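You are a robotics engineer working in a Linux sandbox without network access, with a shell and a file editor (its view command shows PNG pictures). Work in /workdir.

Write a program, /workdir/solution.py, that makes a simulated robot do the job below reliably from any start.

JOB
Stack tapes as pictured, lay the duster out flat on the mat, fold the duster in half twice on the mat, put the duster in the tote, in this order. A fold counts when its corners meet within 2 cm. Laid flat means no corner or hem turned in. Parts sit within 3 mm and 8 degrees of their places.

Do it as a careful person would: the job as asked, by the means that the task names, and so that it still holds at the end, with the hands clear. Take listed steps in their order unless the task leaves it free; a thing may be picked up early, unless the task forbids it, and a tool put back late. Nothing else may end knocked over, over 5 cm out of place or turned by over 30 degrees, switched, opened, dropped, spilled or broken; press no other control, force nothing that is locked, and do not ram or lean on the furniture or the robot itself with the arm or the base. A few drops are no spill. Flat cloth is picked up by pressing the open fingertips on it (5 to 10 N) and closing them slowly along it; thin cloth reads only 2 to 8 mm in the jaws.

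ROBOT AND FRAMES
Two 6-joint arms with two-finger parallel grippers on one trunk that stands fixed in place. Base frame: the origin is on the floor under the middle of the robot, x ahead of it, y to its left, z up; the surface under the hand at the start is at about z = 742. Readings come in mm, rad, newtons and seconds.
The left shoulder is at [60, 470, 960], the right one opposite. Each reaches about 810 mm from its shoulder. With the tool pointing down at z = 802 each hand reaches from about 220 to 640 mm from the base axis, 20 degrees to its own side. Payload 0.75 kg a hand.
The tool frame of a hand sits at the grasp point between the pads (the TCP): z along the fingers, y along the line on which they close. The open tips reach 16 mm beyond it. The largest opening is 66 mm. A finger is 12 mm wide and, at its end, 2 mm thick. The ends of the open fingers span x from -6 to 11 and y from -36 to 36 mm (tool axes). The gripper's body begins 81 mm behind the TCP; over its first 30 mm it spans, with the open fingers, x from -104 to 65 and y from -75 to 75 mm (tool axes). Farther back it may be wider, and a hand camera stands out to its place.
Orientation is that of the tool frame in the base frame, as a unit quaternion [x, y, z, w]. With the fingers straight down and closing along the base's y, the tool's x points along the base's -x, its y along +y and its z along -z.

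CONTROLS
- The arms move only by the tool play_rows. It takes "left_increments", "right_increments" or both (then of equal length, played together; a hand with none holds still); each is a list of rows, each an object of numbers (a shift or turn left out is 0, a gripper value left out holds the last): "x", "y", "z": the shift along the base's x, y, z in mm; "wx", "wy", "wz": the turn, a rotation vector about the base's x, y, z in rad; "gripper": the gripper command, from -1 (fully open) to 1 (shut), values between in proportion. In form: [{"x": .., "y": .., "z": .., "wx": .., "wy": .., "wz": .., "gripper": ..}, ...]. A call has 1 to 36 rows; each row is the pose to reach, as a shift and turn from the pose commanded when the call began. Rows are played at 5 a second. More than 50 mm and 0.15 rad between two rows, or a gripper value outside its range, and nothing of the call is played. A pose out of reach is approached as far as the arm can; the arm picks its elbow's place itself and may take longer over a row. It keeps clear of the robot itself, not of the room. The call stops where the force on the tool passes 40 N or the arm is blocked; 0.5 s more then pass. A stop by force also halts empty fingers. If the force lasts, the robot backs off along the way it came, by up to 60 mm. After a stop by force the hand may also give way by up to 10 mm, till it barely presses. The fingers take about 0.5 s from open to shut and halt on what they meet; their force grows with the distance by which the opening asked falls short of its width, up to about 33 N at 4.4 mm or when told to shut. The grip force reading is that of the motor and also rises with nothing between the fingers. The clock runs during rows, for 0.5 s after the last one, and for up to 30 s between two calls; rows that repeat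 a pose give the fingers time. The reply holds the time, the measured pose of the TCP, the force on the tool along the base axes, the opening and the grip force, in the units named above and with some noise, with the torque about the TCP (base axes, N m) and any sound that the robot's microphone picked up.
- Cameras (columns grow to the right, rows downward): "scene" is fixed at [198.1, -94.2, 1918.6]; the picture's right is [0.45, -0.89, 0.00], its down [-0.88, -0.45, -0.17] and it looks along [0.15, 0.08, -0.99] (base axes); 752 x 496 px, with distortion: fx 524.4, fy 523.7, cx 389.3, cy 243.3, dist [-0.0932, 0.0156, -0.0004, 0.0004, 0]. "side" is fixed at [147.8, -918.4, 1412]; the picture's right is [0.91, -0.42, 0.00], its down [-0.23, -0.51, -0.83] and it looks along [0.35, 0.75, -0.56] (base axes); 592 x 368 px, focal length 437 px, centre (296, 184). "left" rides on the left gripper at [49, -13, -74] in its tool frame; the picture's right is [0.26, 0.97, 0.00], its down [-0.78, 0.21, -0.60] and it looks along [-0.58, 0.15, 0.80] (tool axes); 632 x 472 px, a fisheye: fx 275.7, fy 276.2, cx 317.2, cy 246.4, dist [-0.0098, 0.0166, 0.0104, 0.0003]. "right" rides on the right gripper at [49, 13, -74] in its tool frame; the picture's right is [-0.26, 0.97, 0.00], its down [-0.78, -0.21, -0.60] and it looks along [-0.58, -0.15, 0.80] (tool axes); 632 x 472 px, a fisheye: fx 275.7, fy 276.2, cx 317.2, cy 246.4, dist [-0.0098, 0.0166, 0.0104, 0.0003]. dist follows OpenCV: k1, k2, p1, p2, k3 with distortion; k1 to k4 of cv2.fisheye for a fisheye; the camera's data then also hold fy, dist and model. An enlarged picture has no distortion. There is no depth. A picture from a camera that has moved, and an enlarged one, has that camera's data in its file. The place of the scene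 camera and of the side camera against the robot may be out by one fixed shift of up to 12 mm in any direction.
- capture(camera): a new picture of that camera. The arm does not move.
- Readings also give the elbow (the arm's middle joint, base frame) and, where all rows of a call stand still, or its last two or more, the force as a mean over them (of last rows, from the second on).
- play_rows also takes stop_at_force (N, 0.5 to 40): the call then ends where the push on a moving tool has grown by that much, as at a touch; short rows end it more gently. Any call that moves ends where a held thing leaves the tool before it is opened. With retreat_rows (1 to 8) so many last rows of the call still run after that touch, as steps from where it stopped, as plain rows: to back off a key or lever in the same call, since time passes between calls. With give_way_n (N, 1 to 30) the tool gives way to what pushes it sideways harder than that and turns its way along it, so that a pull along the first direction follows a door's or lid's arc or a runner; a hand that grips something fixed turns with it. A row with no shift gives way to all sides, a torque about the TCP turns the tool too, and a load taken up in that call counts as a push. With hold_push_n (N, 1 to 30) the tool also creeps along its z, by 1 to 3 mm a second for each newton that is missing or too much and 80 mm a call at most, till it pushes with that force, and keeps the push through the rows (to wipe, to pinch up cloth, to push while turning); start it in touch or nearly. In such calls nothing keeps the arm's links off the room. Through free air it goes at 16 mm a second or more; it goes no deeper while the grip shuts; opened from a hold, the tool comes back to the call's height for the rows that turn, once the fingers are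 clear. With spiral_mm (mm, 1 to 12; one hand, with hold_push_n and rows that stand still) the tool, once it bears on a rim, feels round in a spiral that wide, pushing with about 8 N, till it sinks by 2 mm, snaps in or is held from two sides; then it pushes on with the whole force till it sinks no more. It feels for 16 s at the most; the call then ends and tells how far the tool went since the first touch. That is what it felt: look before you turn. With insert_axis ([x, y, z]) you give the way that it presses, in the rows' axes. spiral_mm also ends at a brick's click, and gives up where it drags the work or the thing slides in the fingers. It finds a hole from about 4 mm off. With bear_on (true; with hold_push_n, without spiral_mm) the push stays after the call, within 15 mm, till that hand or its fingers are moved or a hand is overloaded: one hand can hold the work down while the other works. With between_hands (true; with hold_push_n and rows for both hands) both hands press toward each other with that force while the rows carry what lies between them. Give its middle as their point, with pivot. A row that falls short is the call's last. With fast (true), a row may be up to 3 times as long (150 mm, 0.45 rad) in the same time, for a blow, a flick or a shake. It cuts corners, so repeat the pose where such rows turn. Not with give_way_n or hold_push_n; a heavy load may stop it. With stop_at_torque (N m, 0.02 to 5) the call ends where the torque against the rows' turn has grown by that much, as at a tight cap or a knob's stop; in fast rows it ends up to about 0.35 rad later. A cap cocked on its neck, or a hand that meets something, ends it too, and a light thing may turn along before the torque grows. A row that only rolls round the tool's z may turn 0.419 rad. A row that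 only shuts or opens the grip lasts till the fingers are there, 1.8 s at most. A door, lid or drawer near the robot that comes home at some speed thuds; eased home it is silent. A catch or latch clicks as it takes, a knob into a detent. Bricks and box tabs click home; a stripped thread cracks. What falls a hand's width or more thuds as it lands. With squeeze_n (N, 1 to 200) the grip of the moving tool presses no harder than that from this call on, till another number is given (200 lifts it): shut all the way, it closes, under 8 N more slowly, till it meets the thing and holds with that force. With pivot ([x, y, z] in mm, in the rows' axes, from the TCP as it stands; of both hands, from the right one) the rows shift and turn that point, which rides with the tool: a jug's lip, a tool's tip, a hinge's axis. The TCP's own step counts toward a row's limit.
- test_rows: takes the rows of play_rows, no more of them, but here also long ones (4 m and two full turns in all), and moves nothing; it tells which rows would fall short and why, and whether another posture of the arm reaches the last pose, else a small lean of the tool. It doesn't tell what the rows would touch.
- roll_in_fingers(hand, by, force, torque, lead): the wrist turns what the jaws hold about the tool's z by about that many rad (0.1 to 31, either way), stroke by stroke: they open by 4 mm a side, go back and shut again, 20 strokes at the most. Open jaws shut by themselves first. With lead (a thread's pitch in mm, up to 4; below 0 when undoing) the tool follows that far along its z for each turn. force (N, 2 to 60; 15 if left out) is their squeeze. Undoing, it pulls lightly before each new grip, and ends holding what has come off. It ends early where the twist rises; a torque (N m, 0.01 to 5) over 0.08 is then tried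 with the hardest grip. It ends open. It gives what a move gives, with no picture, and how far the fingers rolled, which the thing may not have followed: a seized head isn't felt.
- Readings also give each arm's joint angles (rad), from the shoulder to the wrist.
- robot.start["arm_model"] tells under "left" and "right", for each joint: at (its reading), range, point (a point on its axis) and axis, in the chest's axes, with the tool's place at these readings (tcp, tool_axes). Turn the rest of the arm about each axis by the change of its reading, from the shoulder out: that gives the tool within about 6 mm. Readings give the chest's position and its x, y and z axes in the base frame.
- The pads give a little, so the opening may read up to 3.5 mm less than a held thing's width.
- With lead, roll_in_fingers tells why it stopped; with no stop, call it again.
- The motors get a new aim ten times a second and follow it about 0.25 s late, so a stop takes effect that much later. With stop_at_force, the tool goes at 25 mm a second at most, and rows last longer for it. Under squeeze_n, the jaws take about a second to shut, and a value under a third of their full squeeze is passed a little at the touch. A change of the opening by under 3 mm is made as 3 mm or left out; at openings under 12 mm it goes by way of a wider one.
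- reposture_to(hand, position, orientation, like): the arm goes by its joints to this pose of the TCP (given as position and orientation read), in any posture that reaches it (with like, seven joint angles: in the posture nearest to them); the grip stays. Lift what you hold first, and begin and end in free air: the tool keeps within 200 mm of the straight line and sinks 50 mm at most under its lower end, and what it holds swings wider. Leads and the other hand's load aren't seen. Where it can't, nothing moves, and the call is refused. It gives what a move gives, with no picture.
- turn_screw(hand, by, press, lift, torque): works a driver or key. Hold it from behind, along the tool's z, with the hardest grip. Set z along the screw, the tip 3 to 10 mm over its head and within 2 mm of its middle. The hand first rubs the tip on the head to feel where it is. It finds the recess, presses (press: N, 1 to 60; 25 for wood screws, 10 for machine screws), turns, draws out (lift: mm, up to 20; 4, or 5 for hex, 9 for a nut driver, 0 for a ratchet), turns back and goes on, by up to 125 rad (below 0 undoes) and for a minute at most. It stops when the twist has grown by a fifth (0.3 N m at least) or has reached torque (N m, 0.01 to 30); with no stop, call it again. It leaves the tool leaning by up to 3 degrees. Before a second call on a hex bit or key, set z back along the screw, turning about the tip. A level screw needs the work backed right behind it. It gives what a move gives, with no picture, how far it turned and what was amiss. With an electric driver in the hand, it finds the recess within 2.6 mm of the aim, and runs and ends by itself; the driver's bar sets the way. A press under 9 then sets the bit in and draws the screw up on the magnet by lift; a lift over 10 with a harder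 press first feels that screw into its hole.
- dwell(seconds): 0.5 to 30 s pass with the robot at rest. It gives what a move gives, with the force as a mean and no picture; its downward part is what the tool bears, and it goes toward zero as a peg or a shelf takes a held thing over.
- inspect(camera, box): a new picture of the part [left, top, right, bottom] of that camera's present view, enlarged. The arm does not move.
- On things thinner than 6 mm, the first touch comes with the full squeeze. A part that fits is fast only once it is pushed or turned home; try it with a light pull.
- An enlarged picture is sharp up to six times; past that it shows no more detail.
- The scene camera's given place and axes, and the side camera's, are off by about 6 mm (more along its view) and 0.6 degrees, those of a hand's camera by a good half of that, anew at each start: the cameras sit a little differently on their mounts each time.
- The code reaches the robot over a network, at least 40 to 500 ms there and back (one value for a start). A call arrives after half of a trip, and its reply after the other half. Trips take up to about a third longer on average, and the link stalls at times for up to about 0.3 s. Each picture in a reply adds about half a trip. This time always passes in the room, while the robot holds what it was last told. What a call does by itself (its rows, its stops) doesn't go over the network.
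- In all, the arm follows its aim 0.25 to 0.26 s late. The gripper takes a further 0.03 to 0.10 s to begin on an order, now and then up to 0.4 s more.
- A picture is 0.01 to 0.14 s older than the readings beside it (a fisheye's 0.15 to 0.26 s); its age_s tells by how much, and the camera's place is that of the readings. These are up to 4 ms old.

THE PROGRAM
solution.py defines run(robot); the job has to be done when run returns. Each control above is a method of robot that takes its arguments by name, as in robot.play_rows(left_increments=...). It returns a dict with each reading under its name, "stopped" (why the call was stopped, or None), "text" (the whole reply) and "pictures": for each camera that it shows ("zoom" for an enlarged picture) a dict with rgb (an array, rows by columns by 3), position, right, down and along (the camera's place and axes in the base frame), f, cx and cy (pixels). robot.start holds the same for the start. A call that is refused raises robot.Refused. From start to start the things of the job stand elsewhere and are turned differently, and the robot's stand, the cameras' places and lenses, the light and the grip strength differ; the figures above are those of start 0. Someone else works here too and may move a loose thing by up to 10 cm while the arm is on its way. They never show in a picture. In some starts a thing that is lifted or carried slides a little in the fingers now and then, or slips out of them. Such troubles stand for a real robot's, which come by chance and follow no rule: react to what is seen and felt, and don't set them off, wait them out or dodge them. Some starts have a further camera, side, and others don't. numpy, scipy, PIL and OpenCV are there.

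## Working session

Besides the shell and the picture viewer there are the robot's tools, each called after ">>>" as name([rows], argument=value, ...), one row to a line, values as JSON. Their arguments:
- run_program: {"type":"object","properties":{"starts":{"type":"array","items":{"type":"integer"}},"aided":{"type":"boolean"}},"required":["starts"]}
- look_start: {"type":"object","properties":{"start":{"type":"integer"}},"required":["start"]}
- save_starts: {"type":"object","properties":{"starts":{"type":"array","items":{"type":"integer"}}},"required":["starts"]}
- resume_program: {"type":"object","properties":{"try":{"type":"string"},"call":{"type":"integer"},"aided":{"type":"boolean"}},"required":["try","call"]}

Start 0 reads:
time_s: 0.0
left_position: [426.3, 275.1, 1035.6]
left_orientation: [0.001, 1.0, 0.004, -0.006]
left_wrist_force: [-0.3, 0.3, -0.3]
left_wrist_torque: [-0.03, 0.02, 0.03]
left_grip_width: 65.9
left_grip_force: 0.0
left_joint angles: [0.489, 0.201, 0.0, 1.393, -0.002, 1.564, 0.487]
left_elbow: [163.9, 414.0, 1242.1]
right_position: [337.3, -103.0, 1039.0]
right_orientation: [-0.002, 1.0, -0.007, -0.005]
right_wrist_force: [-1.5, -0.5, -1.0]
right_wrist_torque: [0.03, 0.02, 0.0]
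right_grip_width: 65.9
right_grip_force: 0.1
right_joint angles: [0.925, 0.37, 0.0, 1.131, 0.0, 1.658, 0.92]
right_elbow: [158.9, -339.1, 1218.1]
chest position: [0.0, -0.1, 960.0]
chest axes: [[1.0, 0.0, 0.0], [0.0, 1.0, 0.0], [0.0, 0.0, 1.0]]
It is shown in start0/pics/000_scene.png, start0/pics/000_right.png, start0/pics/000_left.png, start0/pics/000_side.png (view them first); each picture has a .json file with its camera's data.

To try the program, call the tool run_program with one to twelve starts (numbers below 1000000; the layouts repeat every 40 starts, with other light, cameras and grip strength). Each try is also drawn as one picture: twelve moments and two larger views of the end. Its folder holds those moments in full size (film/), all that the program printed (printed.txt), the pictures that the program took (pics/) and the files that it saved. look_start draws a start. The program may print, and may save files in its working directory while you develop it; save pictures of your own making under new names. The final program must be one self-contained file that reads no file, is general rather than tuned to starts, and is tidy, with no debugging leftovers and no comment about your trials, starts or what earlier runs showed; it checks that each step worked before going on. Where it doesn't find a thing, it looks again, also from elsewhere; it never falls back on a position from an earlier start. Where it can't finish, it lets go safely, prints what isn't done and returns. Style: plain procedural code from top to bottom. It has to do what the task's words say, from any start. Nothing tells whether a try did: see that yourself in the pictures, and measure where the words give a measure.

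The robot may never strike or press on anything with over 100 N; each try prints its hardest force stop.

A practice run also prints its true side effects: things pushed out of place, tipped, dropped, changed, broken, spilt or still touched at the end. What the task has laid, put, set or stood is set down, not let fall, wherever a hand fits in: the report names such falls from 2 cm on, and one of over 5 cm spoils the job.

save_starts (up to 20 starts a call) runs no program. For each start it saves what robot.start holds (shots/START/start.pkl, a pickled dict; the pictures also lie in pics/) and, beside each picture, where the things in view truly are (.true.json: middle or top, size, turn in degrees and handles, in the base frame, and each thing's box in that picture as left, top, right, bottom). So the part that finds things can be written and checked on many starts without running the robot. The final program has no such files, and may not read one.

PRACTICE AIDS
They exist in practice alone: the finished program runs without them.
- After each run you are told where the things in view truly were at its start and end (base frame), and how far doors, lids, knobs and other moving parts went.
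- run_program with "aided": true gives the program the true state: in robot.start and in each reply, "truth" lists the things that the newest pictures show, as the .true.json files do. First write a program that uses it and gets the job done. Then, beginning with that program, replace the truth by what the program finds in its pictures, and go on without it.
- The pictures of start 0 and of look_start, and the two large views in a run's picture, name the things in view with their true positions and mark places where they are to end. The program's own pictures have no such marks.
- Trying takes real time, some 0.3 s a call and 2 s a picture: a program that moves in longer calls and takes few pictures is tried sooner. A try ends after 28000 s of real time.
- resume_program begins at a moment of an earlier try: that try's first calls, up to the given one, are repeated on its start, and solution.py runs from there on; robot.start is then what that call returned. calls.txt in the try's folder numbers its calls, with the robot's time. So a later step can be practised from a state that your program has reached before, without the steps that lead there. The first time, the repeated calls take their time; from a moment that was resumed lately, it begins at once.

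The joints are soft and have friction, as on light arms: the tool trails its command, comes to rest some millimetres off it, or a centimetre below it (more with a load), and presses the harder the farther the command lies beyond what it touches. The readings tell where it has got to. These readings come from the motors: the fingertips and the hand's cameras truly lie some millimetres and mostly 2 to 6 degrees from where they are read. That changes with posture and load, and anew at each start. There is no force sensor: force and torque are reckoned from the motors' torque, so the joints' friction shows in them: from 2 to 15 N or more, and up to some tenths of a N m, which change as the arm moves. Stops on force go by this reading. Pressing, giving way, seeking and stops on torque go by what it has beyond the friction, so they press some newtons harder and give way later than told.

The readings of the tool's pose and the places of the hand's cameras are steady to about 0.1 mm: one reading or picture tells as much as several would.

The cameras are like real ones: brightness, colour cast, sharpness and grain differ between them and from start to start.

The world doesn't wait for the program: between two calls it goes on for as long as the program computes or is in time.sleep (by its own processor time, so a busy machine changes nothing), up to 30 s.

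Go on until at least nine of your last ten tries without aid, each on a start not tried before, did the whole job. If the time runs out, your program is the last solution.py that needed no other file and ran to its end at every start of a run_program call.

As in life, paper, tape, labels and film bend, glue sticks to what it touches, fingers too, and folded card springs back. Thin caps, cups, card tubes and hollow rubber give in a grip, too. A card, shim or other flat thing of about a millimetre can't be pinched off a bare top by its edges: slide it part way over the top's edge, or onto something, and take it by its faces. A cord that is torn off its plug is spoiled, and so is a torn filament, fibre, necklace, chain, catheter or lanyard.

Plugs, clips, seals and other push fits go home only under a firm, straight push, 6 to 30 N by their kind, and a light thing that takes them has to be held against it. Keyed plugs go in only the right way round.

```bash
cd /workdir; ls -laR . | head -50; for f in start0/pics/*.json; do echo $f; cat $f; echo; done; nproc; free -g; python3 -V; pip list 2>/dev/null
```

```text
.:
total 16
drwxr-xr-x  4 agent agent 4096 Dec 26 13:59 .
drwxr-xr-x 22 root  root  4096 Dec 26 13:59 ..
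drwxr-xr-x  2 agent agent 4096 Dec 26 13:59 pics
drwxr-xr-x  3 agent agent 4096 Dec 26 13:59 start0

./pics:
total 8
drwxr-xr-x 2 agent agent 4096 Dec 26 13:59 .
drwxr-xr-x 4 agent agent 4096 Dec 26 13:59 ..

./start0:
total 12
drwxr-xr-x 3 agent agent 4096 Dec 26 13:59 .
drwxr-xr-x 4 agent agent 4096 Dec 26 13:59 ..
drwxr-xr-x 2 agent agent 4096 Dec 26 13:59 pics

./start0/pics:
total 1540
drwxr-xr-x 2 agent agent   4096 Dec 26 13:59 .
drwxr-xr-x 3 agent agent   4096 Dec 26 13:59 ..
-rw-r--r-- 1 agent agent    269 Jan  1  1970 000_left.json
-rw-r--r-- 1 agent agent 322758 Jan  1  1970 000_left.png
-rw-r--r-- 1 agent agent    274 Jan  1  1970 000_right.json
-rw-r--r-- 1 agent agent 439613 Jan  1  1970 000_right.png
-rw-r--r-- 1 agent agent    273 Jan  1  1970 000_scene.json
-rw-r--r-- 1 agent agent 498687 Jan  1  1970 000_scene.png
-rw-r--r-- 1 agent agent    197 Jan  1  1970 000_side.json
-rw-r--r-- 1 agent agent 283814 Jan  1  1970 000_side.png
start0/pics/000_left.json
{"position": [378.2, 261.7, 1110.3], "right": [-0.2546, 0.967, 0.0119], "down": [0.7832, 0.199, 0.5891], "along": [0.5673, 0.1593, -0.808], "f": 275.7, "cx": 317.2, "cy": 246.4, "fy": 276.2, "dist": [-0.0098, 0.0166, 0.0104, 0.0003], "model": "fisheye", "age_s": 0.163}
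start0/pics/000_right.json
{"position": [289.6, -89.7, 1113.4], "right": [0.2522, 0.9676, -0.0155], "down": [0.7822, -0.1944, 0.5918], "along": [0.5696, -0.1615, -0.8059], "f": 275.7, "cx": 317.2, "cy": 246.4, "fy": 276.2, "dist": [-0.0098, 0.0166, 0.0104, 0.0003], "model": "fisheye", "age_s": 0.202}
start0/pics/000_scene.json
{"position": [198.1, -94.2, 1918.6], "right": [0.4541, -0.8909, 0.0], "down": [-0.878, -0.4475, -0.1695], "along": [0.1511, 0.077, -0.9855], "f": 524.4, "cx": 389.3, "cy": 243.3, "fy": 523.7, "dist": [-0.0932, 0.0156, -0.0004, 0.0004, 0], "model": "radial", "age_s": 0.028}
start0/pics/000_side.json
{"position": [147.8, -918.4, 1412.0], "right": [0.9087, -0.4174, 0.0], "down": [-0.2348, -0.5112, -0.8268], "along": [0.3451, 0.7513, -0.5625], "f": 437.0, "cx": 296.0, "cy": 184.0, "age_s": 0.034}
2
               total        used        free      shared  buff/cache   available
Mem:               3           0           3           0           0           3
Swap:              0           0           0
Python 3.13.15
```

View /workdir/start0/pics/000_scene.png

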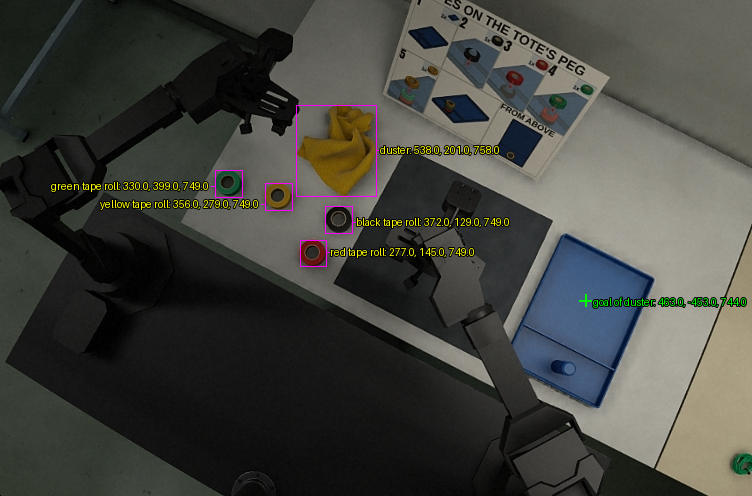

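View /workdir/start0/pics/000_right.png

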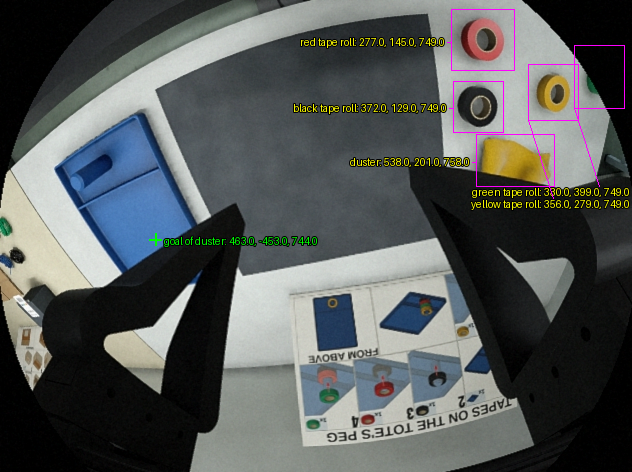

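View /workdir/start0/pics/000_left.png

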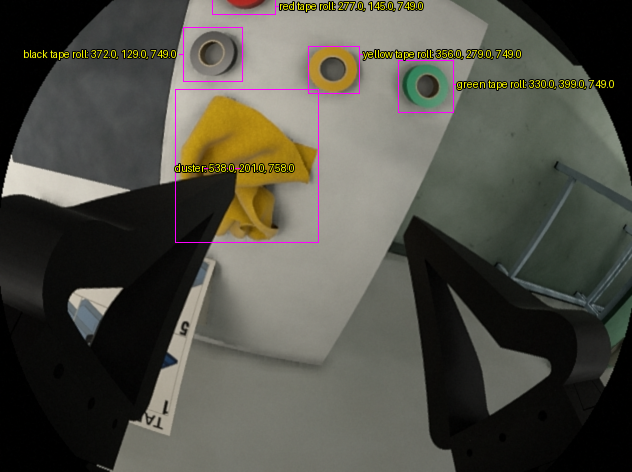

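View /workdir/start0/pics/000_side.png

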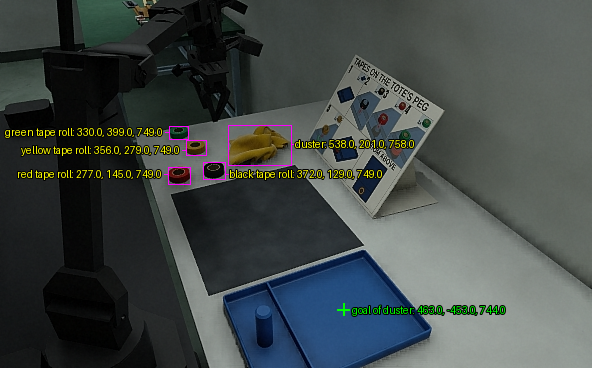

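>>> save_starts(starts=[0,1,2,3,4,5,6,7,8,9,10,11,12,13,14,15,16,17,18,19])

```text
shots/0: start.pkl, pics/000_scene.true.json, pics/000_right.true.json, pics/000_left.true.json, pics/000_side.true.json
shots/1: start.pkl, pics/000_scene.true.json, pics/000_right.true.json, pics/000_left.true.json, pics/000_side.true.json
shots/2: start.pkl, pics/000_scene.true.json, pics/000_right.true.json, pics/000_left.true.json, pics/000_side.true.json
shots/3: start.pkl, pics/000_scene.true.json, pics/000_right.true.json, pics/000_left.true.json, pics/000_side.true.json
shots/4: start.pkl, pics/000_scene.true.json, pics/000_right.true.json, pics/000_left.true.json, pics/000_side.true.json
shots/5: start.pkl, pics/000_scene.true.json, pics/000_right.true.json, pics/000_left.true.json, pics/000_side.true.json
shots/6: start.pkl, pics/000_scene.true.json, pics/000_right.true.json, pics/000_left.true.json, pics/000_side.true.json
shots/7: start.pkl, pics/000_scene.true.json, pics/000_right.true.json, pics/000_left.true.json, pics/000_side.true.json
shots/8: start.pkl, pics/000_scene.true.json, pics/000_right.true.json, pics/000_left.true.json, pics/000_side.true.json
shots/9: start.pkl, pics/000_scene.true.json, pics/000_right.true.json, pics/000_left.true.json, pics/000_side.true.json
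shots/10: start.pkl, pics/000_scene.true.json, pics/000_right.true.json, pics/000_left.true.json, pics/000_side.true.json
shots/11: start.pkl, pics/000_scene.true.json, pics/000_right.true.json, pics/000_left.true.json, pics/000_side.true.json
shots/12: start.pkl, pics/000_scene.true.json, pics/000_right.true.json, pics/000_left.true.json, pics/000_side.true.json
shots/13: start.pkl, pics/000_scene.true.json, pics/000_right.true.json, pics/000_left.true.json, pics/000_side.true.json
shots/14: start.pkl, pics/000_scene.true.json, pics/000_right.true.json, pics/000_left.true.json, pics/000_side.true.json
shots/15: start.pkl, pics/000_scene.true.json, pics/000_right.true.json, pics/000_left.true.json, pics/000_side.true.json
shots/16: start.pkl, pics/000_scene.true.json, pics/000_right.true.json, pics/000_left.true.json, pics/000_side.true.json
shots/17: start.pkl, pics/000_scene.true.json, pics/000_right.true.json, pics/000_left.true.json, pics/000_side.true.json
shots/18: start.pkl, pics/000_scene.true.json, pics/000_right.true.json, pics/000_left.true.json, pics/000_side.true.json
shots/19: start.pkl, pics/000_scene.true.json, pics/000_right.true.json, pics/000_left.true.json, pics/000_side.true.json
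```

```bash
cd /workdir; ls; ls -R shots/0; cat shots/0/pics/*.true.json; python3 -c "
import numpy, scipy, cv2, PIL; print(numpy.__version__, scipy.__version__, cv2.__version__, PIL.__version__)
import pkgutil; print([m.name for m in pkgutil.iter_modules() if not m.name.startswith('_')])"; which gcc g++ cc
```

```text
pics
shots
start0
shots/0:
pics
start.pkl

shots/0/pics:
000_left.json
000_left.png
000_left.true.json
000_right.json
000_right.png
000_right.true.json
000_scene.json
000_scene.png
000_scene.true.json
000_side.json
000_side.png
000_side.true.json
{"time_s": 0.0, "things": [{"name": "black tape roll", "centre": [372.0, 129.0, 749.0], "size": [58.0, 58.0, 19.0], "yaw": 34.0, "tilt": 0, "foot_top_z": [740.0, 759.0], "box": [183, 27, 242, 81]}, {"name": "red tape roll", "centre": [277.0, 145.0, 749.0], "size": [58.0, 58.0, 19.0], "yaw": 92.0, "tilt": 0, "foot_top_z": [740.0, 759.0], "box": [212, -42, 275, 14]}, {"name": "green tape roll", "centre": [330.0, 399.0, 749.0], "size": [58.0, 58.0, 19.0], "yaw": 91.0, "tilt": 0, "foot_top_z": [740.0, 759.0], "box": [398, 60, 453, 112]}, {"name": "yellow tape roll", "centre": [356.0, 279.0, 749.0], "size": [58.0, 58.0, 19.0], "yaw": -162.0, "tilt": 0, "foot_top_z": [740.0, 759.0], "box": [308, 46, 359, 93]}, {"name": "duster", "centre": [538.0, 201.0, 758.0], "corners": [[429.0, 141.0, 745.0], [550.0, 126.0, 773.0], [628.0, 246.0, 743.0], [465.0, 296.0, 741.0]], "top_z": 804.0, "own_corners": [[592.0, 240.0, 741.0], [631.0, 174.0, 754.0], [463.0, 193.0, 741.0], [465.0, 296.0, 741.0]], "lies_open": 0.26, "box": [175, 89, 318, 242]}, {"name": "mat", "top": [418.0, -118.0, 742.0], "size": [380.0, 360.0], "yaw": -90.0}, {"name": "tote", "top": [463.0, -453.0, 744.0], "size": [220.0, 220.0], "yaw": -90.0}]}{"time_s": 0.0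, "things": [{"name": "black tape roll", "centre": [372.0, 129.0, 749.0], "size": [58.0, 58.0, 19.0], "yaw": 34.0, "tilt": 0, "foot_top_z": [740.0, 759.0], "box": [453, 81, 503, 132]}, {"name": "red tape roll", "centre": [277.0, 145.0, 749.0], "size": [58.0, 58.0, 19.0], "yaw": 92.0, "tilt": 0, "foot_top_z": [740.0, 759.0], "box": [451, 9, 514, 70]}, {"name": "green tape roll", "centre": [330.0, 399.0, 749.0], "size": [58.0, 58.0, 19.0], "yaw": 91.0, "tilt": 0, "foot_top_z": [740.0, 759.0], "box": [574, 45, 624, 108]}, {"name": "yellow tape roll", "centre": [356.0, 279.0, 749.0], "size": [58.0, 58.0, 19.0], "yaw": -162.0, "tilt": 0, "foot_top_z": [740.0, 759.0], "box": [528, 64, 578, 120]}, {"name": "duster", "centre": [538.0, 201.0, 758.0], "corners": [[429.0, 141.0, 745.0], [550.0, 126.0, 773.0], [628.0, 246.0, 743.0], [465.0, 296.0, 741.0]], "top_z": 804.0, "own_corners": [[592.0, 240.0, 741.0], [631.0, 174.0, 754.0], [463.0, 193.0, 741.0], [465.0, 296.0, 741.0]], "lies_open": 0.26, "box": [476, 134, 554, 186]}, {"name": "mat", "top": [418.0, -118.0, 742.0], "size": [380.0, 360.0], "yaw": -90.0}, {"name": "tote", "top": [463.0, -453.0, 744.0], "size": [220.0, 220.0], "yaw": -90.0}]}{"time_s": 0.0, "things": [{"name": "black tape roll", "centre": [372.0, 129.0, 749.0], "size": [58.0, 58.0, 19.0], "yaw": 34.0, "tilt": 0, "foot_top_z": [740.0, 759.0], "box": [325, 206, 352, 233]}, {"name": "red tape roll", "centre": [277.0, 145.0, 749.0], "size": [58.0, 58.0, 19.0], "yaw": 92.0, "tilt": 0, "foot_top_z": [740.0, 759.0], "box": [300, 240, 326, 266]}, {"name": "green tape roll", "centre": [330.0, 399.0, 749.0], "size": [58.0, 58.0, 19.0], "yaw": 91.0, "tilt": 0, "foot_top_z": [740.0, 759.0], "box": [215, 170, 242, 197]}, {"name": "yellow tape roll", "centre": [356.0, 279.0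, 749.0], "size": [58.0, 58.0, 19.0], "yaw": -162.0, "tilt": 0, "foot_top_z": [740.0, 759.0], "box": [265, 183, 292, 210]}, {"name": "duster", "centre": [538.0, 201.0, 758.0], "corners": [[429.0, 141.0, 745.0], [550.0, 126.0, 773.0], [628.0, 246.0, 743.0], [465.0, 296.0, 741.0]], "top_z": 804.0, "own_corners": [[592.0, 240.0, 741.0], [631.0, 174.0, 754.0], [463.0, 193.0, 741.0], [465.0, 296.0, 741.0]], "lies_open": 0.26, "box": [296, 105, 376, 196]}, {"name": "mat", "top": [418.0, -118.0, 742.0], "size": [380.0, 360.0], "yaw": -90.0}, {"name": "tote", "top": [463.0, -453.0, 744.0], "size": [220.0, 220.0], "yaw": -90.0}]}{"time_s": 0.0, "things": [{"name": "black tape roll", "centre": [372.0, 129.0, 749.0], "size": [58.0, 58.0, 19.0], "yaw": 34.0, "tilt": 0, "foot_top_z": [740.0, 759.0], "box": [203, 162, 225, 179]}, {"name": "red tape roll", "centre": [277.0, 145.0, 749.0], "size": [58.0, 58.0, 19.0], "yaw": 92.0, "tilt": 0, "foot_top_z": [740.0, 759.0], "box": [168, 167, 190, 184]}, {"name": "green tape roll", "centre": [330.0, 399.0, 749.0], "size": [58.0, 58.0, 19.0], "yaw": 91.0, "tilt": 0, "foot_top_z": [740.0, 759.0], "box": [169, 126, 188, 139]}, {"name": "yellow tape roll", "centre": [356.0, 279.0, 749.0], "size": [58.0, 58.0, 19.0], "yaw": -162.0, "tilt": 0, "foot_top_z": [740.0, 759.0], "box": [186, 140, 206, 155]}, {"name": "duster", "centre": [538.0, 201.0, 758.0], "corners": [[429.0, 141.0, 745.0], [550.0, 126.0, 773.0], [628.0, 246.0, 743.0], [465.0, 296.0, 741.0]], "top_z": 804.0, "own_corners": [[592.0, 240.0, 741.0], [631.0, 174.0, 754.0], [463.0, 193.0, 741.0], [465.0, 296.0, 741.0]], "lies_open": 0.26, "box": [228, 125, 291, 165]}, {"name": "mat", "top": [418.0, -118.0, 742.0], "size": [380.0, 360.0], "yaw": -90.0}, {"name": "tote", "top": [463.0, -453.0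, 744.0], "size": [220.0, 220.0], "yaw": -90.0}]}2.3.5 1.16.1 4.12.0 12.3.0
['cv2', 'robot_link', 'abc', 'antigravity', 'argparse', 'ast', 'asyncio', 'base64', 'bdb', 'bisect', 'bz2', 'cProfile', 'calendar', 'cmd', 'code', 'codecs', 'codeop', 'collections', 'colorsys', 'compileall', 'concurrent', 'configparser', 'contextlib', 'contextvars', 'copy', 'copyreg', 'csv', 'ctypes', 'curses', 'dataclasses', 'datetime', 'dbm', 'decimal', 'difflib', 'dis', 'doctest', 'email', 'encodings', 'ensurepip', 'enum', 'filecmp', 'fileinput', 'fnmatch', 'fractions', 'ftplib', 'functools', 'genericpath', 'getopt', 'getpass', 'gettext', 'glob', 'graphlib', 'gzip', 'hashlib', 'heapq', 'hmac', 'html', 'http', 'idlelib', 'imaplib', 'importlib', 'inspect', 'io', 'ipaddress', 'json', 'keyword', 'linecache', 'locale', 'logging', 'lzma', 'mailbox', 'mimetypes', 'modulefinder', 'multiprocessing', 'netrc', 'ntpath', 'nturl2path', 'numbers', 'opcode', 'operator', 'optparse', 'os', 'pathlib', 'pdb', 'pickle', 'pickletools', 'pkgutil', 'platform', 'plistlib', 'poplib', 'posixpath', 'pprint', 'profile', 'pstats', 'pty', 'py_compile', 'pyclbr', 'pydoc', 'pydoc_data', 'queue', 'quopri', 'random', 're', 'reprlib', 'rlcompleter', 'runpy', 'sched', 'secrets', 'selectors', 'shelve', 'shlex', 'shutil', 'signal', 'site', 'smtplib', 'socket', 'socketserver', 'sqlite3', 'sre_compile', 'sre_constants', 'sre_parse', 'ssl', 'stat', 'statistics', 'string', 'stringprep', 'struct', 'subprocess', 'symtable', 'sysconfig', 'tabnanny', 'tarfile', 'tempfile', 'test', 'textwrap', 'this', 'threading', 'timeit', 'tkinter', 'token', 'tokenize', 'tomllib', 'trace', 'traceback', 'tracemalloc', 'tty', 'turtle', 'turtledemo', 'types', 'typing', 'unittest', 'urllib', 'uuid', 'venv', 'warnings', 'wave', 'weakref', 'webbrowser', 'wsgiref',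 'xml', 'xmlrpc', 'zipapp', 'zipfile', 'zipimport', 'zoneinfo', 'array', 'binascii', 'cmath', 'fcntl', 'grp', 'math', 'mmap', 'pyexpat', 'readline', 'resource', 'select', 'syslog', 'termios', 'unicodedata', 'xxlimited', 'xxlimited_35', 'xxsubtype', 'zlib', 'OpenGL', 'PIL', 'absl', 'etils', 'fsspec', 'glfw', 'importlib_resources', 'mujoco', 'numpy', 'scipy', 'typing_extensions', 'zipp']which: no gcc in (/usr/local/sbin:/usr/local/bin:/usr/sbin:/usr/bin:/sbin:/bin)
which: no g++ in (/usr/local/sbin:/usr/local/bin:/usr/sbin:/usr/bin:/sbin:/bin)
which: no cc in (/usr/local/sbin:/usr/local/bin:/usr/sbin:/usr/bin:/sbin:/bin)
```

```bash
cd /workdir; python3 -c "
import pickle, json, numpy as np
s=pickle.load(open('shots/0/start.pkl','rb'))
for k,v in s.items():
    if k=='pictures':
        for c,p in v.items(): print(c,{a:(b.shape if hasattr(b,'shape') and b.ndim==3 else b) for a,b in p.items()})
    else: print(k,repr(v))
"
python3 -c "
import json,pickle
for i in range(20):
    s=pickle.load(open(f'shots/{i}/start.pkl','rb'))
    t=json.load(open(f'shots/{i}/pics/000_scene.true.json'))
    print('---',i, s['left_position'], s['right_position'], s['chest position'], s['pictures']['scene']['position'], s['pictures']['scene']['rgb'].shape, s['pictures']['scene']['f'], s['pictures']['side']['position'])
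    for th in t['things']:
        print('   ',th['name'], th.get('centre',th.get('top')), th.get('size'), th.get('yaw'), th.get('own_corners',''), th.get('lies_open',''), th.get('top_z',''))
"
```

```text
stopped None
text 'time_s: 0.0\nleft_position: [426.3, 275.1, 1035.6]\nleft_orientation: [0.001, 1.0, 0.004, -0.006]\nleft_wrist_force: [-0.3, 0.3, -0.3]\nleft_wrist_torque: [-0.03, 0.02, 0.03]\nleft_grip_width: 65.9\nleft_grip_force: 0.0\nleft_joint angles: [0.489, 0.201, 0.0, 1.393, -0.002, 1.564, 0.487]\nleft_elbow: [163.9, 414.0, 1242.1]\nright_position: [337.3, -103.0, 1039.0]\nright_orientation: [-0.002, 1.0, -0.007, -0.005]\nright_wrist_force: [-1.5, -0.5, -1.0]\nright_wrist_torque: [0.03, 0.02, 0.0]\nright_grip_width: 65.9\nright_grip_force: 0.1\nright_joint angles: [0.925, 0.37, 0.0, 1.131, 0.0, 1.658, 0.92]\nright_elbow: [158.9, -339.1, 1218.1]\nchest position: [0.0, -0.1, 960.0]\nchest axes: [[1.0, 0.0, 0.0], [0.0, 1.0, 0.0], [0.0, 0.0, 1.0]]'
time_s 0.0
left_position [426.3, 275.1, 1035.6]
left_orientation [0.001, 1.0, 0.004, -0.006]
left_wrist_force [-0.3, 0.3, -0.3]
left_wrist_torque [-0.03, 0.02, 0.03]
left_grip_width 65.9
left_grip_force 0.0
left_joint angles [0.489, 0.201, 0.0, 1.393, -0.002, 1.564, 0.487]
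left_elbow [163.9, 414.0, 1242.1]
right_position [337.3, -103.0, 1039.0]
right_orientation [-0.002, 1.0, -0.007, -0.005]
right_wrist_force [-1.5, -0.5, -1.0]
right_wrist_torque [0.03, 0.02, 0.0]
right_grip_width 65.9
right_grip_force 0.1
right_joint angles [0.925, 0.37, 0.0, 1.131, 0.0, 1.658, 0.92]
right_elbow [158.9, -339.1, 1218.1]
chest position [0.0, -0.1, 960.0]
chest axes [[1.0, 0.0, 0.0], [0.0, 1.0, 0.0], [0.0, 0.0, 1.0]]
scene {'position': array([ 198.1,  -94.2, 1918.6]), 'right': array([ 0.4541, -0.8909,  0.    ]), 'down': array([-0.878 , -0.4475, -0.1695]), 'along': array([ 0.1511,  0.077 , -0.9855]), 'f': 524.4, 'cx': 389.3, 'cy': 243.3, 'fy': 523.7, 'dist': array([-0.0932,  0.0156, -0.0004,  0.0004,  0.    ]), 'model': 'radial', 'age_s': 0.028, 'rgb': (496, 752, 3)}
right {'position': array([ 289.6,  -89.7, 1113.4]), 'right': array([ 0.2522,  0.9676, -0.0155]), 'down': array([ 0.7822, -0.1944,  0.5918]), 'along': array([ 0.5696, -0.1615, -0.8059]), 'f': 275.7, 'cx': 317.2, 'cy': 246.4, 'fy': 276.2, 'dist': array([-0.0098,  0.0166,  0.0104,  0.0003]), 'model': 'fisheye', 'age_s': 0.202, 'rgb': (472, 632, 3)}
left {'position': array([ 378.2,  261.7, 1110.3]), 'right': array([-0.2546,  0.967 ,  0.0119]), 'down': array([0.7832, 0.199 , 0.5891]), 'along': array([ 0.5673,  0.1593, -0.808 ]), 'f': 275.7, 'cx': 317.2, 'cy': 246.4, 'fy': 276.2, 'dist': array([-0.0098,  0.0166,  0.0104,  0.0003]), 'model': 'fisheye', 'age_s': 0.163, 'rgb': (472, 632, 3)}
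side {'position': array([ 147.8, -918.4, 1412. ]), 'right': array([ 0.9087, -0.4174,  0.    ]), 'down': array([-0.2348, -0.5112, -0.8268]), 'along': array([ 0.3451,  0.7513, -0.5625]), 'f': 437.0, 'cx': 296.0, 'cy': 184.0, 'age_s': 0.034, 'rgb': (368, 592, 3)}
arm_model {'left': {'at': [0.48956, 0.20019, 0.0, 1.39295, -0.00122, 1.56364, 0.4873], 'range': [[-3.05433, 3.05433], [-1.81514, 1.22173], [0.0, 0.0], [0.03491, 3.10669], [-3.05433, 3.05433], [-1.8326, 2.19911], [-3.05433, 3.05433]], 'point': [[60.0, 470.0, -48.0], [60.0, 470.0, 0.0], [60.0, 470.0, 0.0], [164.2, 414.5, 282.2], [340.6, 320.5, 277.7], [428.9, 273.5, 275.4], [427.5, 274.3, 170.7]], 'axis': [[0.0, 0.0, -1.0], [0.4702, 0.8826, 0.0], [0.0, 0.0, 0.0], [0.4702, 0.8826, 0.0], [-0.8823, 0.4701, 0.0224], [0.4702, 0.8825, 0.0013], [0.0129, -0.0083, 0.9999]], 'slides': [False, False, False, False, False, False, False], 'tcp': [426.4, 275.1, 75.7], 'tool_axes': [[-0.9999, 0.0014, 0.0121], [0.0015, 1.0, 0.0083], [-0.0121, 0.0083, -0.9999]]}, 'right': {'at': [0.92415, 0.37053, 0.0, 1.13097, 0.0, 1.65789, 0.91944], 'range': [[-3.05433, 3.05433], [-1.81514, 1.22173], [0.0, 0.0], [0.03491, 3.10669], [-3.05433, 3.05433], [-1.8326, 2.19911], [-3.05433, 3.05433]], 'point': [[60.0, -470.0, -48.1], [60.0, -470.0, 0.0], [60.0, -470.0, 0.0], [158.9, -339.0, 258.1], [279.1, -179.8, 271.9], [339.2, -100.1, 278.9], [338.1, -101.6, 174.1]], 'axis': [[0.0, 0.0, 1.0], [-0.7981, 0.6025, 0.0], [0.0, 0.0, 0.0], [-0.7981, 0.6025, 0.0], [0.601, 0.7962, 0.0692], [-0.7981, 0.6025, 0.0], [-0.0108, -0.0142, -0.9998]], 'slides': [False, False, False, False, False, False, False], 'tcp': [337.1, -103.0, 79.1], 'tool_axes': [[-0.9999, -0.0038, 0.01], [-0.004, 0.9999, -0.0141], [-0.01, -0.0142, -0.9999]]}}
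--- 0 [426.3, 275.1, 1035.6] [337.3, -103.0, 1039.0] [0.0, -0.1, 960.0] [ 198.1  -94.2 1918.6] (496, 752, 3) 524.4 [ 147.8 -918.4 1412. ]
    black tape roll [372.0, 129.0, 749.0] [58.0, 58.0, 19.0] 34.0   
    red tape roll [277.0, 145.0, 749.0] [58.0, 58.0, 19.0] 92.0   
    green tape roll [330.0, 399.0, 749.0] [58.0, 58.0, 19.0] 91.0   
    yellow tape roll [356.0, 279.0, 749.0] [58.0, 58.0, 19.0] -162.0   
    duster [538.0, 201.0, 758.0] None None [[592.0, 240.0, 741.0], [631.0, 174.0, 754.0], [463.0, 193.0, 741.0], [465.0, 296.0, 741.0]] 0.26 804.0
    mat [418.0, -118.0, 742.0] [380.0, 360.0] -90.0   
    tote [463.0, -453.0, 744.0] [220.0, 220.0] -90.0   
--- 1 [336.1, 248.4, 1021.1] [350.1, -37.9, 971.7] [-0.0, -0.2, 959.9] [ 213.3 -247.  1871.5] (496, 752, 3) 423.5 [  211.8 -1176.3  1588.1]
    black tape roll [525.0, 412.0, 749.0] [58.0, 58.0, 19.0] 58.0   
    red tape roll [343.0, 210.0, 749.0] [58.0, 58.0, 19.0] 155.0   
    green tape roll [319.0, 369.0, 749.0] [58.0, 58.0, 19.0] -18.0   
    yellow tape roll [419.0, 346.0, 749.0] [58.0, 58.0, 19.0] -157.0   
    duster [616.0, 268.0, 756.0] None None [[679.0, 279.0, 741.0], [691.0, 197.0, 753.0], [553.0, 296.0, 741.0], [586.0, 368.0, 741.0]] 0.26 797.0
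    mat [468.0, -68.0, 742.0] [380.0, 360.0] -90.0   
    tote [513.0, -403.0, 744.0] [220.0, 220.0] -90.0   
    tote [468.0, -403.0, 782.0] [230.0, 320.0, 85.0] -90.0   
--- 2 [297.3, 191.5, 1091.6] [273.6, -89.3, 1086.4] [-0.2, 0.0, 959.9] [ 278.8 -332.1 1845.6] (496, 752, 3) 438.0 [ 396.7 -886.5 1428.5]
    black tape roll [446.0, 163.0, 749.0] [58.0, 58.0, 19.0] -5.0   
    red tape roll [398.0, 360.0, 749.0] [58.0, 58.0, 19.0] 92.0   
    green tape roll [351.0, 205.0, 749.0] [58.0, 58.0, 19.0] -76.0   
    yellow tape roll [299.0, 311.0, 749.0] [58.0, 58.0, 19.0] -169.0   
    duster [623.0, 318.0, 759.0] None None [[687.0, 338.0, 741.0], [683.0, 247.0, 748.0], [525.0, 345.0, 743.0], [560.0, 402.0, 744.0]] 0.22 809.0
    mat [468.0, -68.0, 742.0] [380.0, 360.0] -90.0   
    tote [513.0, -403.0, 744.0] [220.0, 220.0] -90.0   
--- 3 [358.2, 367.6, 1045.9] [349.9, -39.4, 972.5] [0.1, 0.0, 960.0] [ 176.9 -121.4 1841.8] (496, 752, 3) 518.4 [ 312.7 1208.9 1589.3]
    black tape roll [424.0, 278.0, 749.0] [58.0, 58.0, 19.0] 124.0   
    red tape roll [339.0, 471.0, 749.0] [58.0, 58.0, 19.0] -166.0   
    green tape roll [475.0, 504.0, 749.0] [58.0, 58.0, 19.0] 110.0   
    yellow tape roll [316.0, 306.0, 749.0] [58.0, 58.0, 19.0] 169.0   
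    duster [578.0, 340.0, 758.0] None None [[629.0, 381.0, 741.0], [667.0, 300.0, 755.0], [513.0, 340.0, 741.0], [504.0, 439.0, 741.0]] 0.25 802.0
    mat [468.0, 32.0, 742.0] [380.0, 360.0] -90.0   
    tote [513.0, -303.0, 744.0] [220.0, 220.0] -90.0   
    tote [468.0, -303.0, 782.0] [230.0, 320.0, 85.0] -90.0   
--- 4 [399.6, 310.3, 1025.9] [345.7, -68.6, 1034.2] [-0.1, 0.2, 960.0] [ 260.3 -240.1 1879.1] (496, 752, 3) 446.3 [-371.6 -843.7 1612.8]
    black tape roll [325.0, 465.0, 749.0] [58.0, 58.0, 19.0] 93.0   
    red tape roll [407.0, 250.0, 749.0] [58.0, 58.0, 19.0] -122.0   
    green tape roll [400.0, 371.0, 749.0] [58.0, 58.0, 19.0] 99.0   
    yellow tape roll [307.0, 199.0, 751.0] [58.0, 58.0, 19.0] -35.0   
    duster [594.0, 307.0, 758.0] None None [[643.0, 342.0, 741.0], [678.0, 278.0, 762.0], [496.0, 234.0, 741.0], [503.0, 389.0, 741.0]] 0.26 799.0
    mat [468.0, -18.0, 742.0] [380.0, 360.0] -90.0   
    tote [513.0, -353.0, 744.0] [220.0, 220.0] -90.0   
    tote [468.0, -353.0, 782.0] [230.0, 320.0, 85.0] -90.0   
--- 5 [364.1, 204.6, 1045.2] [282.8, -53.4, 1043.0] [0.0, -0.1, 959.9] [   7.9 -355.5 2175.8] (496, 752, 3) 628.5 [ 730.3  436.8 1694.8]
    black tape roll [407.0, 257.0, 749.0] [58.0, 58.0, 19.0] 99.0   
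    red tape roll [361.0, 141.0, 751.0] [58.0, 58.0, 19.0] -82.0   
    green tape roll [315.0, 262.0, 749.0] [58.0, 58.0, 19.0] -79.0   
    yellow tape roll [422.0, 347.0, 749.0] [58.0, 58.0, 19.0] 127.0   
    duster [575.0, 336.0, 757.0] None None [[634.0, 350.0, 741.0], [635.0, 268.0, 762.0], [492.0, 344.0, 742.0], [531.0, 434.0, 741.0]] 0.26 792.0
    mat [468.0, -68.0, 742.0] [380.0, 360.0] -90.0   
    tote [513.0, -403.0, 744.0] [220.0, 220.0] -90.0   
--- 6 [321.9, 351.4, 1012.8] [351.1, -25.5, 972.4] [-0.1, 0.2, 960.0] [ 135.2 -135.5 2223.7] (496, 752, 3) 628.5 [ -38.7 -399.1 1670.4]
    black tape roll [409.0, 356.0, 749.0] [58.0, 58.0, 19.0] 82.0   
    red tape roll [339.0, 245.0, 751.0] [58.0, 58.0, 19.0] 151.0   
    green tape roll [347.0, 522.0, 749.0] [58.0, 58.0, 19.0] -6.0   
    yellow tape roll [300.0, 395.0, 749.0] [58.0, 58.0, 19.0] 81.0   
    duster [617.0, 348.0, 757.0] None None [[662.0, 391.0, 741.0], [704.0, 312.0, 755.0], [519.0, 322.0, 741.0], [591.0, 463.0, 741.0]] 0.26 802.0
    mat [468.0, 32.0, 742.0] [380.0, 360.0] -90.0   
    tote [513.0, -303.0, 744.0] [220.0, 220.0] -90.0   
    tote [468.0, -303.0, 782.0] [230.0, 320.0, 85.0] -90.0   
--- 7 [412.2, 395.9, 1036.1] [347.3, -53.5, 972.3] [0.0, -0.0, 960.1] [ 214.6 -112.1 1908. ] (496, 752, 3) 480.1 [ 872.1 -693.5 1974.4]
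    black tape roll [424.0, 220.0, 749.0] [58.0, 58.0, 19.0] -175.0   
    red tape roll [304.0, 242.0, 749.0] [58.0, 58.0, 19.0] -93.0   
    green tape roll [349.0, 482.0, 749.0] [58.0, 58.0, 19.0] -36.0   
    yellow tape roll [389.0, 306.0, 749.0] [58.0, 58.0, 19.0] 105.0   
    duster [586.0, 324.0, 757.0] None None [[641.0, 347.0, 741.0], [661.0, 268.0, 751.0], [502.0, 335.0, 741.0], [563.0, 446.0, 741.0]] 0.27 801.0
    mat [468.0, -18.0, 742.0] [380.0, 360.0] -90.0   
    tote [513.0, -353.0, 744.0] [220.0, 220.0] -90.0   
    tote [468.0, -353.0, 782.0] [230.0, 320.0, 85.0] -90.0   
--- 8 [388.5, 227.3, 1004.6] [340.2, -90.7, 995.9] [0.1, 0.0, 959.9] [ 185.  -148.3 1880. ] (496, 752, 3) 515.4 [ 759.   477.5 1679. ]
    black tape roll [396.0, 115.0, 749.0] [58.0, 58.0, 19.0] -11.0   
    red tape roll [309.0, 249.0, 749.0] [58.0, 58.0, 19.0] 6.0   
    green tape roll [380.0, 397.0, 749.0] [58.0, 58.0, 19.0] 81.0   
    yellow tape roll [308.0, 141.0, 749.0] [58.0, 58.0, 19.0] -86.0   
    duster [532.0, 192.0, 757.0] None None [[586.0, 217.0, 741.0], [600.0, 140.0, 767.0], [443.0, 171.0, 742.0], [454.0, 286.0, 742.0]] 0.25 796.0
    mat [418.0, -118.0, 742.0] [380.0, 360.0] -90.0   
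    tote [463.0, -453.0, 744.0] [220.0, 220.0] -90.0   
    tote [418.0, -453.0, 782.0] [230.0, 320.0, 85.0] -90.0   
--- 9 [299.4, 188.8, 1090.7] [348.8, -46.6, 972.0] [-0.1, 0.0, 959.9] [ 198.7  154.8 1879.3] (496, 752, 3) 442.9 [ 819.4  581.7 1612.5]
    black tape roll [408.0, 308.0, 749.0] [58.0, 58.0, 19.0] 62.0   
    red tape roll [290.0, 178.0, 749.0] [58.0, 58.0, 19.0] -19.0   
    green tape roll [427.0, 151.0, 750.0] [58.0, 58.0, 19.0] -67.0   
    yellow tape roll [416.0, 431.0, 749.0] [58.0, 58.0, 19.0] -74.0   
    duster [558.0, 332.0, 758.0] None None [[614.0, 348.0, 741.0], [622.0, 265.0, 758.0], [460.0, 333.0, 741.0], [478.0, 420.0, 741.0]] 0.26 809.0
    mat [468.0, -68.0, 742.0] [380.0, 360.0] -90.0   
    tote [513.0, -403.0, 744.0] [220.0, 220.0] -90.0   
    tote [468.0, -403.0, 782.0] [230.0, 320.0, 85.0] -90.0   
--- 10 [331.8, 350.0, 1006.4] [348.0, -53.7, 1002.4] [0.0, 0.0, 960.0] [ 159.8 -153.4 1852.6] (496, 752, 3) 512.9 [ 706.3  569.7 1674.1]
    black tape roll [398.0, 278.0, 749.0] [58.0, 58.0, 19.0] 87.0   
    red tape roll [309.0, 293.0, 749.0] [58.0, 58.0, 19.0] -79.0   
    green tape roll [431.0, 434.0, 749.0] [58.0, 58.0, 19.0] -51.0   
    yellow tape roll [304.0, 426.0, 749.0] [58.0, 58.0, 19.0] 30.0   
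    duster [642.0, 344.0, 761.0] None None [[677.0, 403.0, 741.0], [728.0, 325.0, 747.0], [552.0, 318.0, 741.0], [603.0, 365.0, 741.0]] 0.2 804.0
    mat [468.0, -18.0, 742.0] [380.0, 360.0] -90.0   
    tote [513.0, -353.0, 744.0] [220.0, 220.0] -90.0   
    tote [468.0, -353.0, 782.0] [230.0, 320.0, 85.0] -90.0   
--- 11 [425.9, 339.6, 1033.0] [337.5, -102.0, 1022.1] [-0.1, -0.0, 960.0] [ 225.9 -149.7 1843.2] (496, 752, 3) 490.5 [ 171.  -827.3 1424.3]
    black tape roll [398.0, 217.0, 749.0] [58.0, 58.0, 19.0] -179.0   
    red tape roll [311.0, 200.0, 749.0] [58.0, 58.0, 19.0] -119.0   
    green tape roll [383.0, 329.0, 749.0] [58.0, 58.0, 19.0] 9.0   
    yellow tape roll [298.0, 332.0, 749.0] [58.0, 58.0, 19.0] -171.0   
    duster [601.0, 244.0, 755.0] None None [[652.0, 283.0, 741.0], [694.0, 212.0, 760.0], [534.0, 246.0, 741.0], [529.0, 342.0, 741.0]] 0.27 797.0
    mat [468.0, -68.0, 742.0] [380.0, 360.0] -90.0   
    tote [513.0, -403.0, 744.0] [220.0, 220.0] -90.0   
    tote [468.0, -403.0, 782.0] [230.0, 320.0, 85.0] -90.0   
--- 12 [378.6, 258.7, 1013.0] [348.5, -52.8, 1024.1] [-0.0, -0.1, 959.7] [ 245.6  -90.5 1885.2] (496, 752, 3) 565.4 [  369.6 -1207.8  1565.8]
    black tape roll [418.0, 158.0, 749.0] [58.0, 58.0, 19.0] -95.0   
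    red tape roll [323.0, 193.0, 749.0] [58.0, 58.0, 19.0] -99.0   
    green tape roll [319.0, 372.0, 749.0] [58.0, 58.0, 19.0] 30.0   
    yellow tape roll [323.0, 277.0, 749.0] [58.0, 58.0, 19.0] 84.0   
    duster [598.0, 289.0, 758.0] None None [[658.0, 317.0, 741.0], [683.0, 238.0, 753.0], [511.0, 287.0, 744.0], [510.0, 387.0, 741.0]] 0.28 800.0
    mat [468.0, -68.0, 742.0] [380.0, 360.0] -90.0   
    tote [513.0, -403.0, 744.0] [220.0, 220.0] -90.0   
--- 13 [409.4, 282.8, 1037.1] [341.4, -87.2, 1036.9] [-0.0, -0.1, 959.9] [ 135.8 -243.  1805. ] (496, 752, 3) 491.4 [ -86.  -874.2 2319.8]
    black tape roll [412.0, 227.0, 749.0] [58.0, 58.0, 19.0] 94.0   
    red tape roll [323.0, 174.0, 749.0] [58.0, 58.0, 19.0] 94.0   
    green tape roll [410.0, 355.0, 749.0] [58.0, 58.0, 19.0] -158.0   
    yellow tape roll [321.0, 317.0, 749.0] [58.0, 58.0, 19.0] 99.0   
    duster [587.0, 236.0, 759.0] None None [[645.0, 263.0, 741.0], [662.0, 181.0, 755.0], [499.0, 238.0, 741.0], [567.0, 354.0, 741.0]] 0.27 806.0
    mat [468.0, -68.0, 742.0] [380.0, 360.0] -90.0   
    tote [513.0, -403.0, 744.0] [220.0, 220.0] -90.0   
    tote [468.0, -403.0, 782.0] [230.0, 320.0, 85.0] -90.0   
--- 14 [438.8, 273.6, 1001.0] [346.7, -57.9, 998.2] [-0.1, 0.1, 960.1] [  39.2  -50.2 1841.4] (496, 752, 3) 586.5 [  93.6  803.8 1923.2]
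    black tape roll [425.0, 373.0, 749.0] [58.0, 58.0, 19.0] 170.0   
    red tape roll [406.0, 206.0, 749.0] [58.0, 58.0, 19.0] 92.0   
    green tape roll [373.0, 284.0, 749.0] [58.0, 58.0, 19.0] 2.0   
    yellow tape roll [296.0, 414.0, 749.0] [58.0, 58.0, 19.0] 159.0   
    duster [618.0, 233.0, 757.0] None None [[665.0, 279.0, 741.0], [713.0, 202.0, 755.0], [548.0, 229.0, 741.0], [550.0, 333.0, 741.0]] 0.25 801.0
    mat [468.0, -68.0, 742.0] [380.0, 360.0] -90.0   
    tote [513.0, -403.0, 744.0] [220.0, 220.0] -90.0   
    tote [468.0, -403.0, 782.0] [230.0, 320.0, 85.0] -90.0   
--- 15 [307.7, 174.0, 1098.3] [283.1, -52.6, 1055.3] [-0.1, -0.0, 960.0] [ 214.8  -96.9 1926.1] (496, 752, 3) 544.5 [ 453.1  709.9 1622.4]
    black tape roll [403.0, 268.0, 749.0] [58.0, 58.0, 19.0] 110.0   
    red tape roll [385.0, 174.0, 749.0] [58.0, 58.0, 19.0] -31.0   
    green tape roll [331.0, 370.0, 749.0] [58.0, 58.0, 19.0] -105.0   
    yellow tape roll [291.0, 247.0, 749.0] [58.0, 58.0, 19.0] 113.0   
    duster [597.0, 290.0, 757.0] None None [[658.0, 301.0, 741.0], [661.0, 214.0, 750.0], [528.0, 321.0, 741.0], [599.0, 402.0, 741.0]] 0.27 799.0
    mat [468.0, -68.0, 742.0] [380.0, 360.0] -90.0   
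    tote [513.0, -403.0, 744.0] [220.0, 220.0] -90.0   
--- 16 [438.1, 364.2, 1001.0] [349.8, -40.0, 972.1] [-0.1, -0.1, 959.9] [ 117.    28.9 1918.7] (496, 752, 3) 522.9 [  12.3 -628.7 1676.6]
    black tape roll [412.0, 270.0, 749.0] [58.0, 58.0, 19.0] 73.0   
    red tape roll [355.0, 135.0, 751.0] [58.0, 58.0, 19.0] 67.0   
    green tape roll [305.0, 404.0, 749.0] [58.0, 58.0, 19.0] 165.0   
    yellow tape roll [301.0, 302.0, 749.0] [58.0, 58.0, 19.0] -164.0   
    duster [575.0, 221.0, 757.0] None None [[631.0, 254.0, 741.0], [664.0, 177.0, 757.0], [483.0, 217.0, 741.0], [483.0, 300.0, 741.0]] 0.27 802.0
    mat [468.0, -68.0, 742.0] [380.0, 360.0] -90.0   
    tote [513.0, -403.0, 744.0] [220.0, 220.0] -90.0   
    tote [468.0, -403.0, 782.0] [230.0, 320.0, 85.0] -90.0   
--- 17 [354.0, 432.4, 1046.3] [351.9, -14.4, 971.3] [-0.0, 0.0, 960.0] [ 328.6  -57.9 1866.4] (496, 752, 3) 457.2 [ 313.8  720.1 1604.4]
    black tape roll [471.0, 353.0, 749.0] [58.0, 58.0, 19.0] 94.0   
    red tape roll [318.0, 240.0, 751.0] [58.0, 58.0, 19.0] -121.0   
    green tape roll [433.0, 460.0, 749.0] [58.0, 58.0, 19.0] 2.0   
    yellow tape roll [361.0, 374.0, 749.0] [58.0, 58.0, 19.0] 111.0   
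    duster [675.0, 379.0, 758.0] None None [[727.0, 413.0, 741.0], [758.0, 337.0, 754.0], [592.0, 381.0, 741.0], [600.0, 481.0, 741.0]] 0.25 801.0
    mat [518.0, 82.0, 742.0] [380.0, 360.0] -90.0   
    tote [563.0, -253.0, 744.0] [220.0, 220.0] -90.0   
    tote [518.0, -253.0, 782.0] [230.0, 320.0, 85.0] -90.0   
--- 18 [376.5, 288.5, 1022.3] [274.9, -84.6, 1057.4] [0.0, -0.0, 959.9] [ 427.7 -138.  1908.1] (496, 752, 3) 396.8 [ 391.5  611.7 1682.7]
    black tape roll [420.0, 201.0, 749.0] [58.0, 58.0, 19.0] -52.0   
    red tape roll [287.0, 184.0, 749.0] [58.0, 58.0, 19.0] 149.0   
    green tape roll [485.0, 415.0, 749.0] [58.0, 58.0, 19.0] 99.0   
    yellow tape roll [368.0, 302.0, 749.0] [58.0, 58.0, 19.0] -179.0   
    duster [594.0, 328.0, 759.0] None None [[665.0, 370.0, 741.0], [659.0, 267.0, 764.0], [505.0, 331.0, 741.0], [601.0, 431.0, 741.0]] 0.24 808.0
    mat [468.0, -68.0, 742.0] [380.0, 360.0] -90.0   
    tote [513.0, -403.0, 744.0] [220.0, 220.0] -90.0   
--- 19 [403.0, 258.3, 1013.9] [341.5, -84.6, 973.0] [0.1, 0.2, 959.9] [ 150.7 -162.5 1890.5] (496, 752, 3) 571.7 [-522.1 -857.2 2201.5]
    black tape roll [304.0, 96.0, 751.0] [58.0, 58.0, 19.0] -175.0   
    red tape roll [289.0, 347.0, 749.0] [58.0, 58.0, 19.0] -99.0   
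    green tape roll [514.0, 362.0, 749.0] [58.0, 58.0, 19.0] 89.0   
    yellow tape roll [358.0, 198.0, 749.0] [58.0, 58.0, 19.0] 26.0   
    duster [506.0, 184.0, 757.0] None None [[564.0, 219.0, 741.0], [606.0, 150.0, 761.0], [414.0, 179.0, 741.0], [472.0, 284.0, 741.0]] 0.28 798.0
    mat [418.0, -118.0, 742.0] [380.0, 360.0] -90.0   
    tote [463.0, -453.0, 744.0] [220.0, 220.0] -90.0   
    tote [418.0, -453.0, 782.0] [230.0, 320.0, 85.0] -90.0   
    tote leaflet [761.0, -136.0, 873.0] [420.0, 193.0, 265.0] -100.0   
```

```bash
cd /workdir; mkdir -p tmp; python3 -c "
import cv2, numpy as np
for k in range(0,20,6):
    ims=[]
    for i in range(k,k+6):
        im=cv2.imread(f'shots/{i}/pics/000_scene.png') if i<20 else None
        if im is None: im=np.zeros((496,752,3),np.uint8)
        im=cv2.resize(im,(752,496))
        cv2.putText(im,str(i),(5,25),0,1,(0,255,255),2)
        ims.append(im)
    cv2.imwrite(f'tmp/sheet{k}.png',np.vstack([np.hstack(ims[j:j+2]) for j in (0,2,4)]))
"
```

```text
(no output)
```

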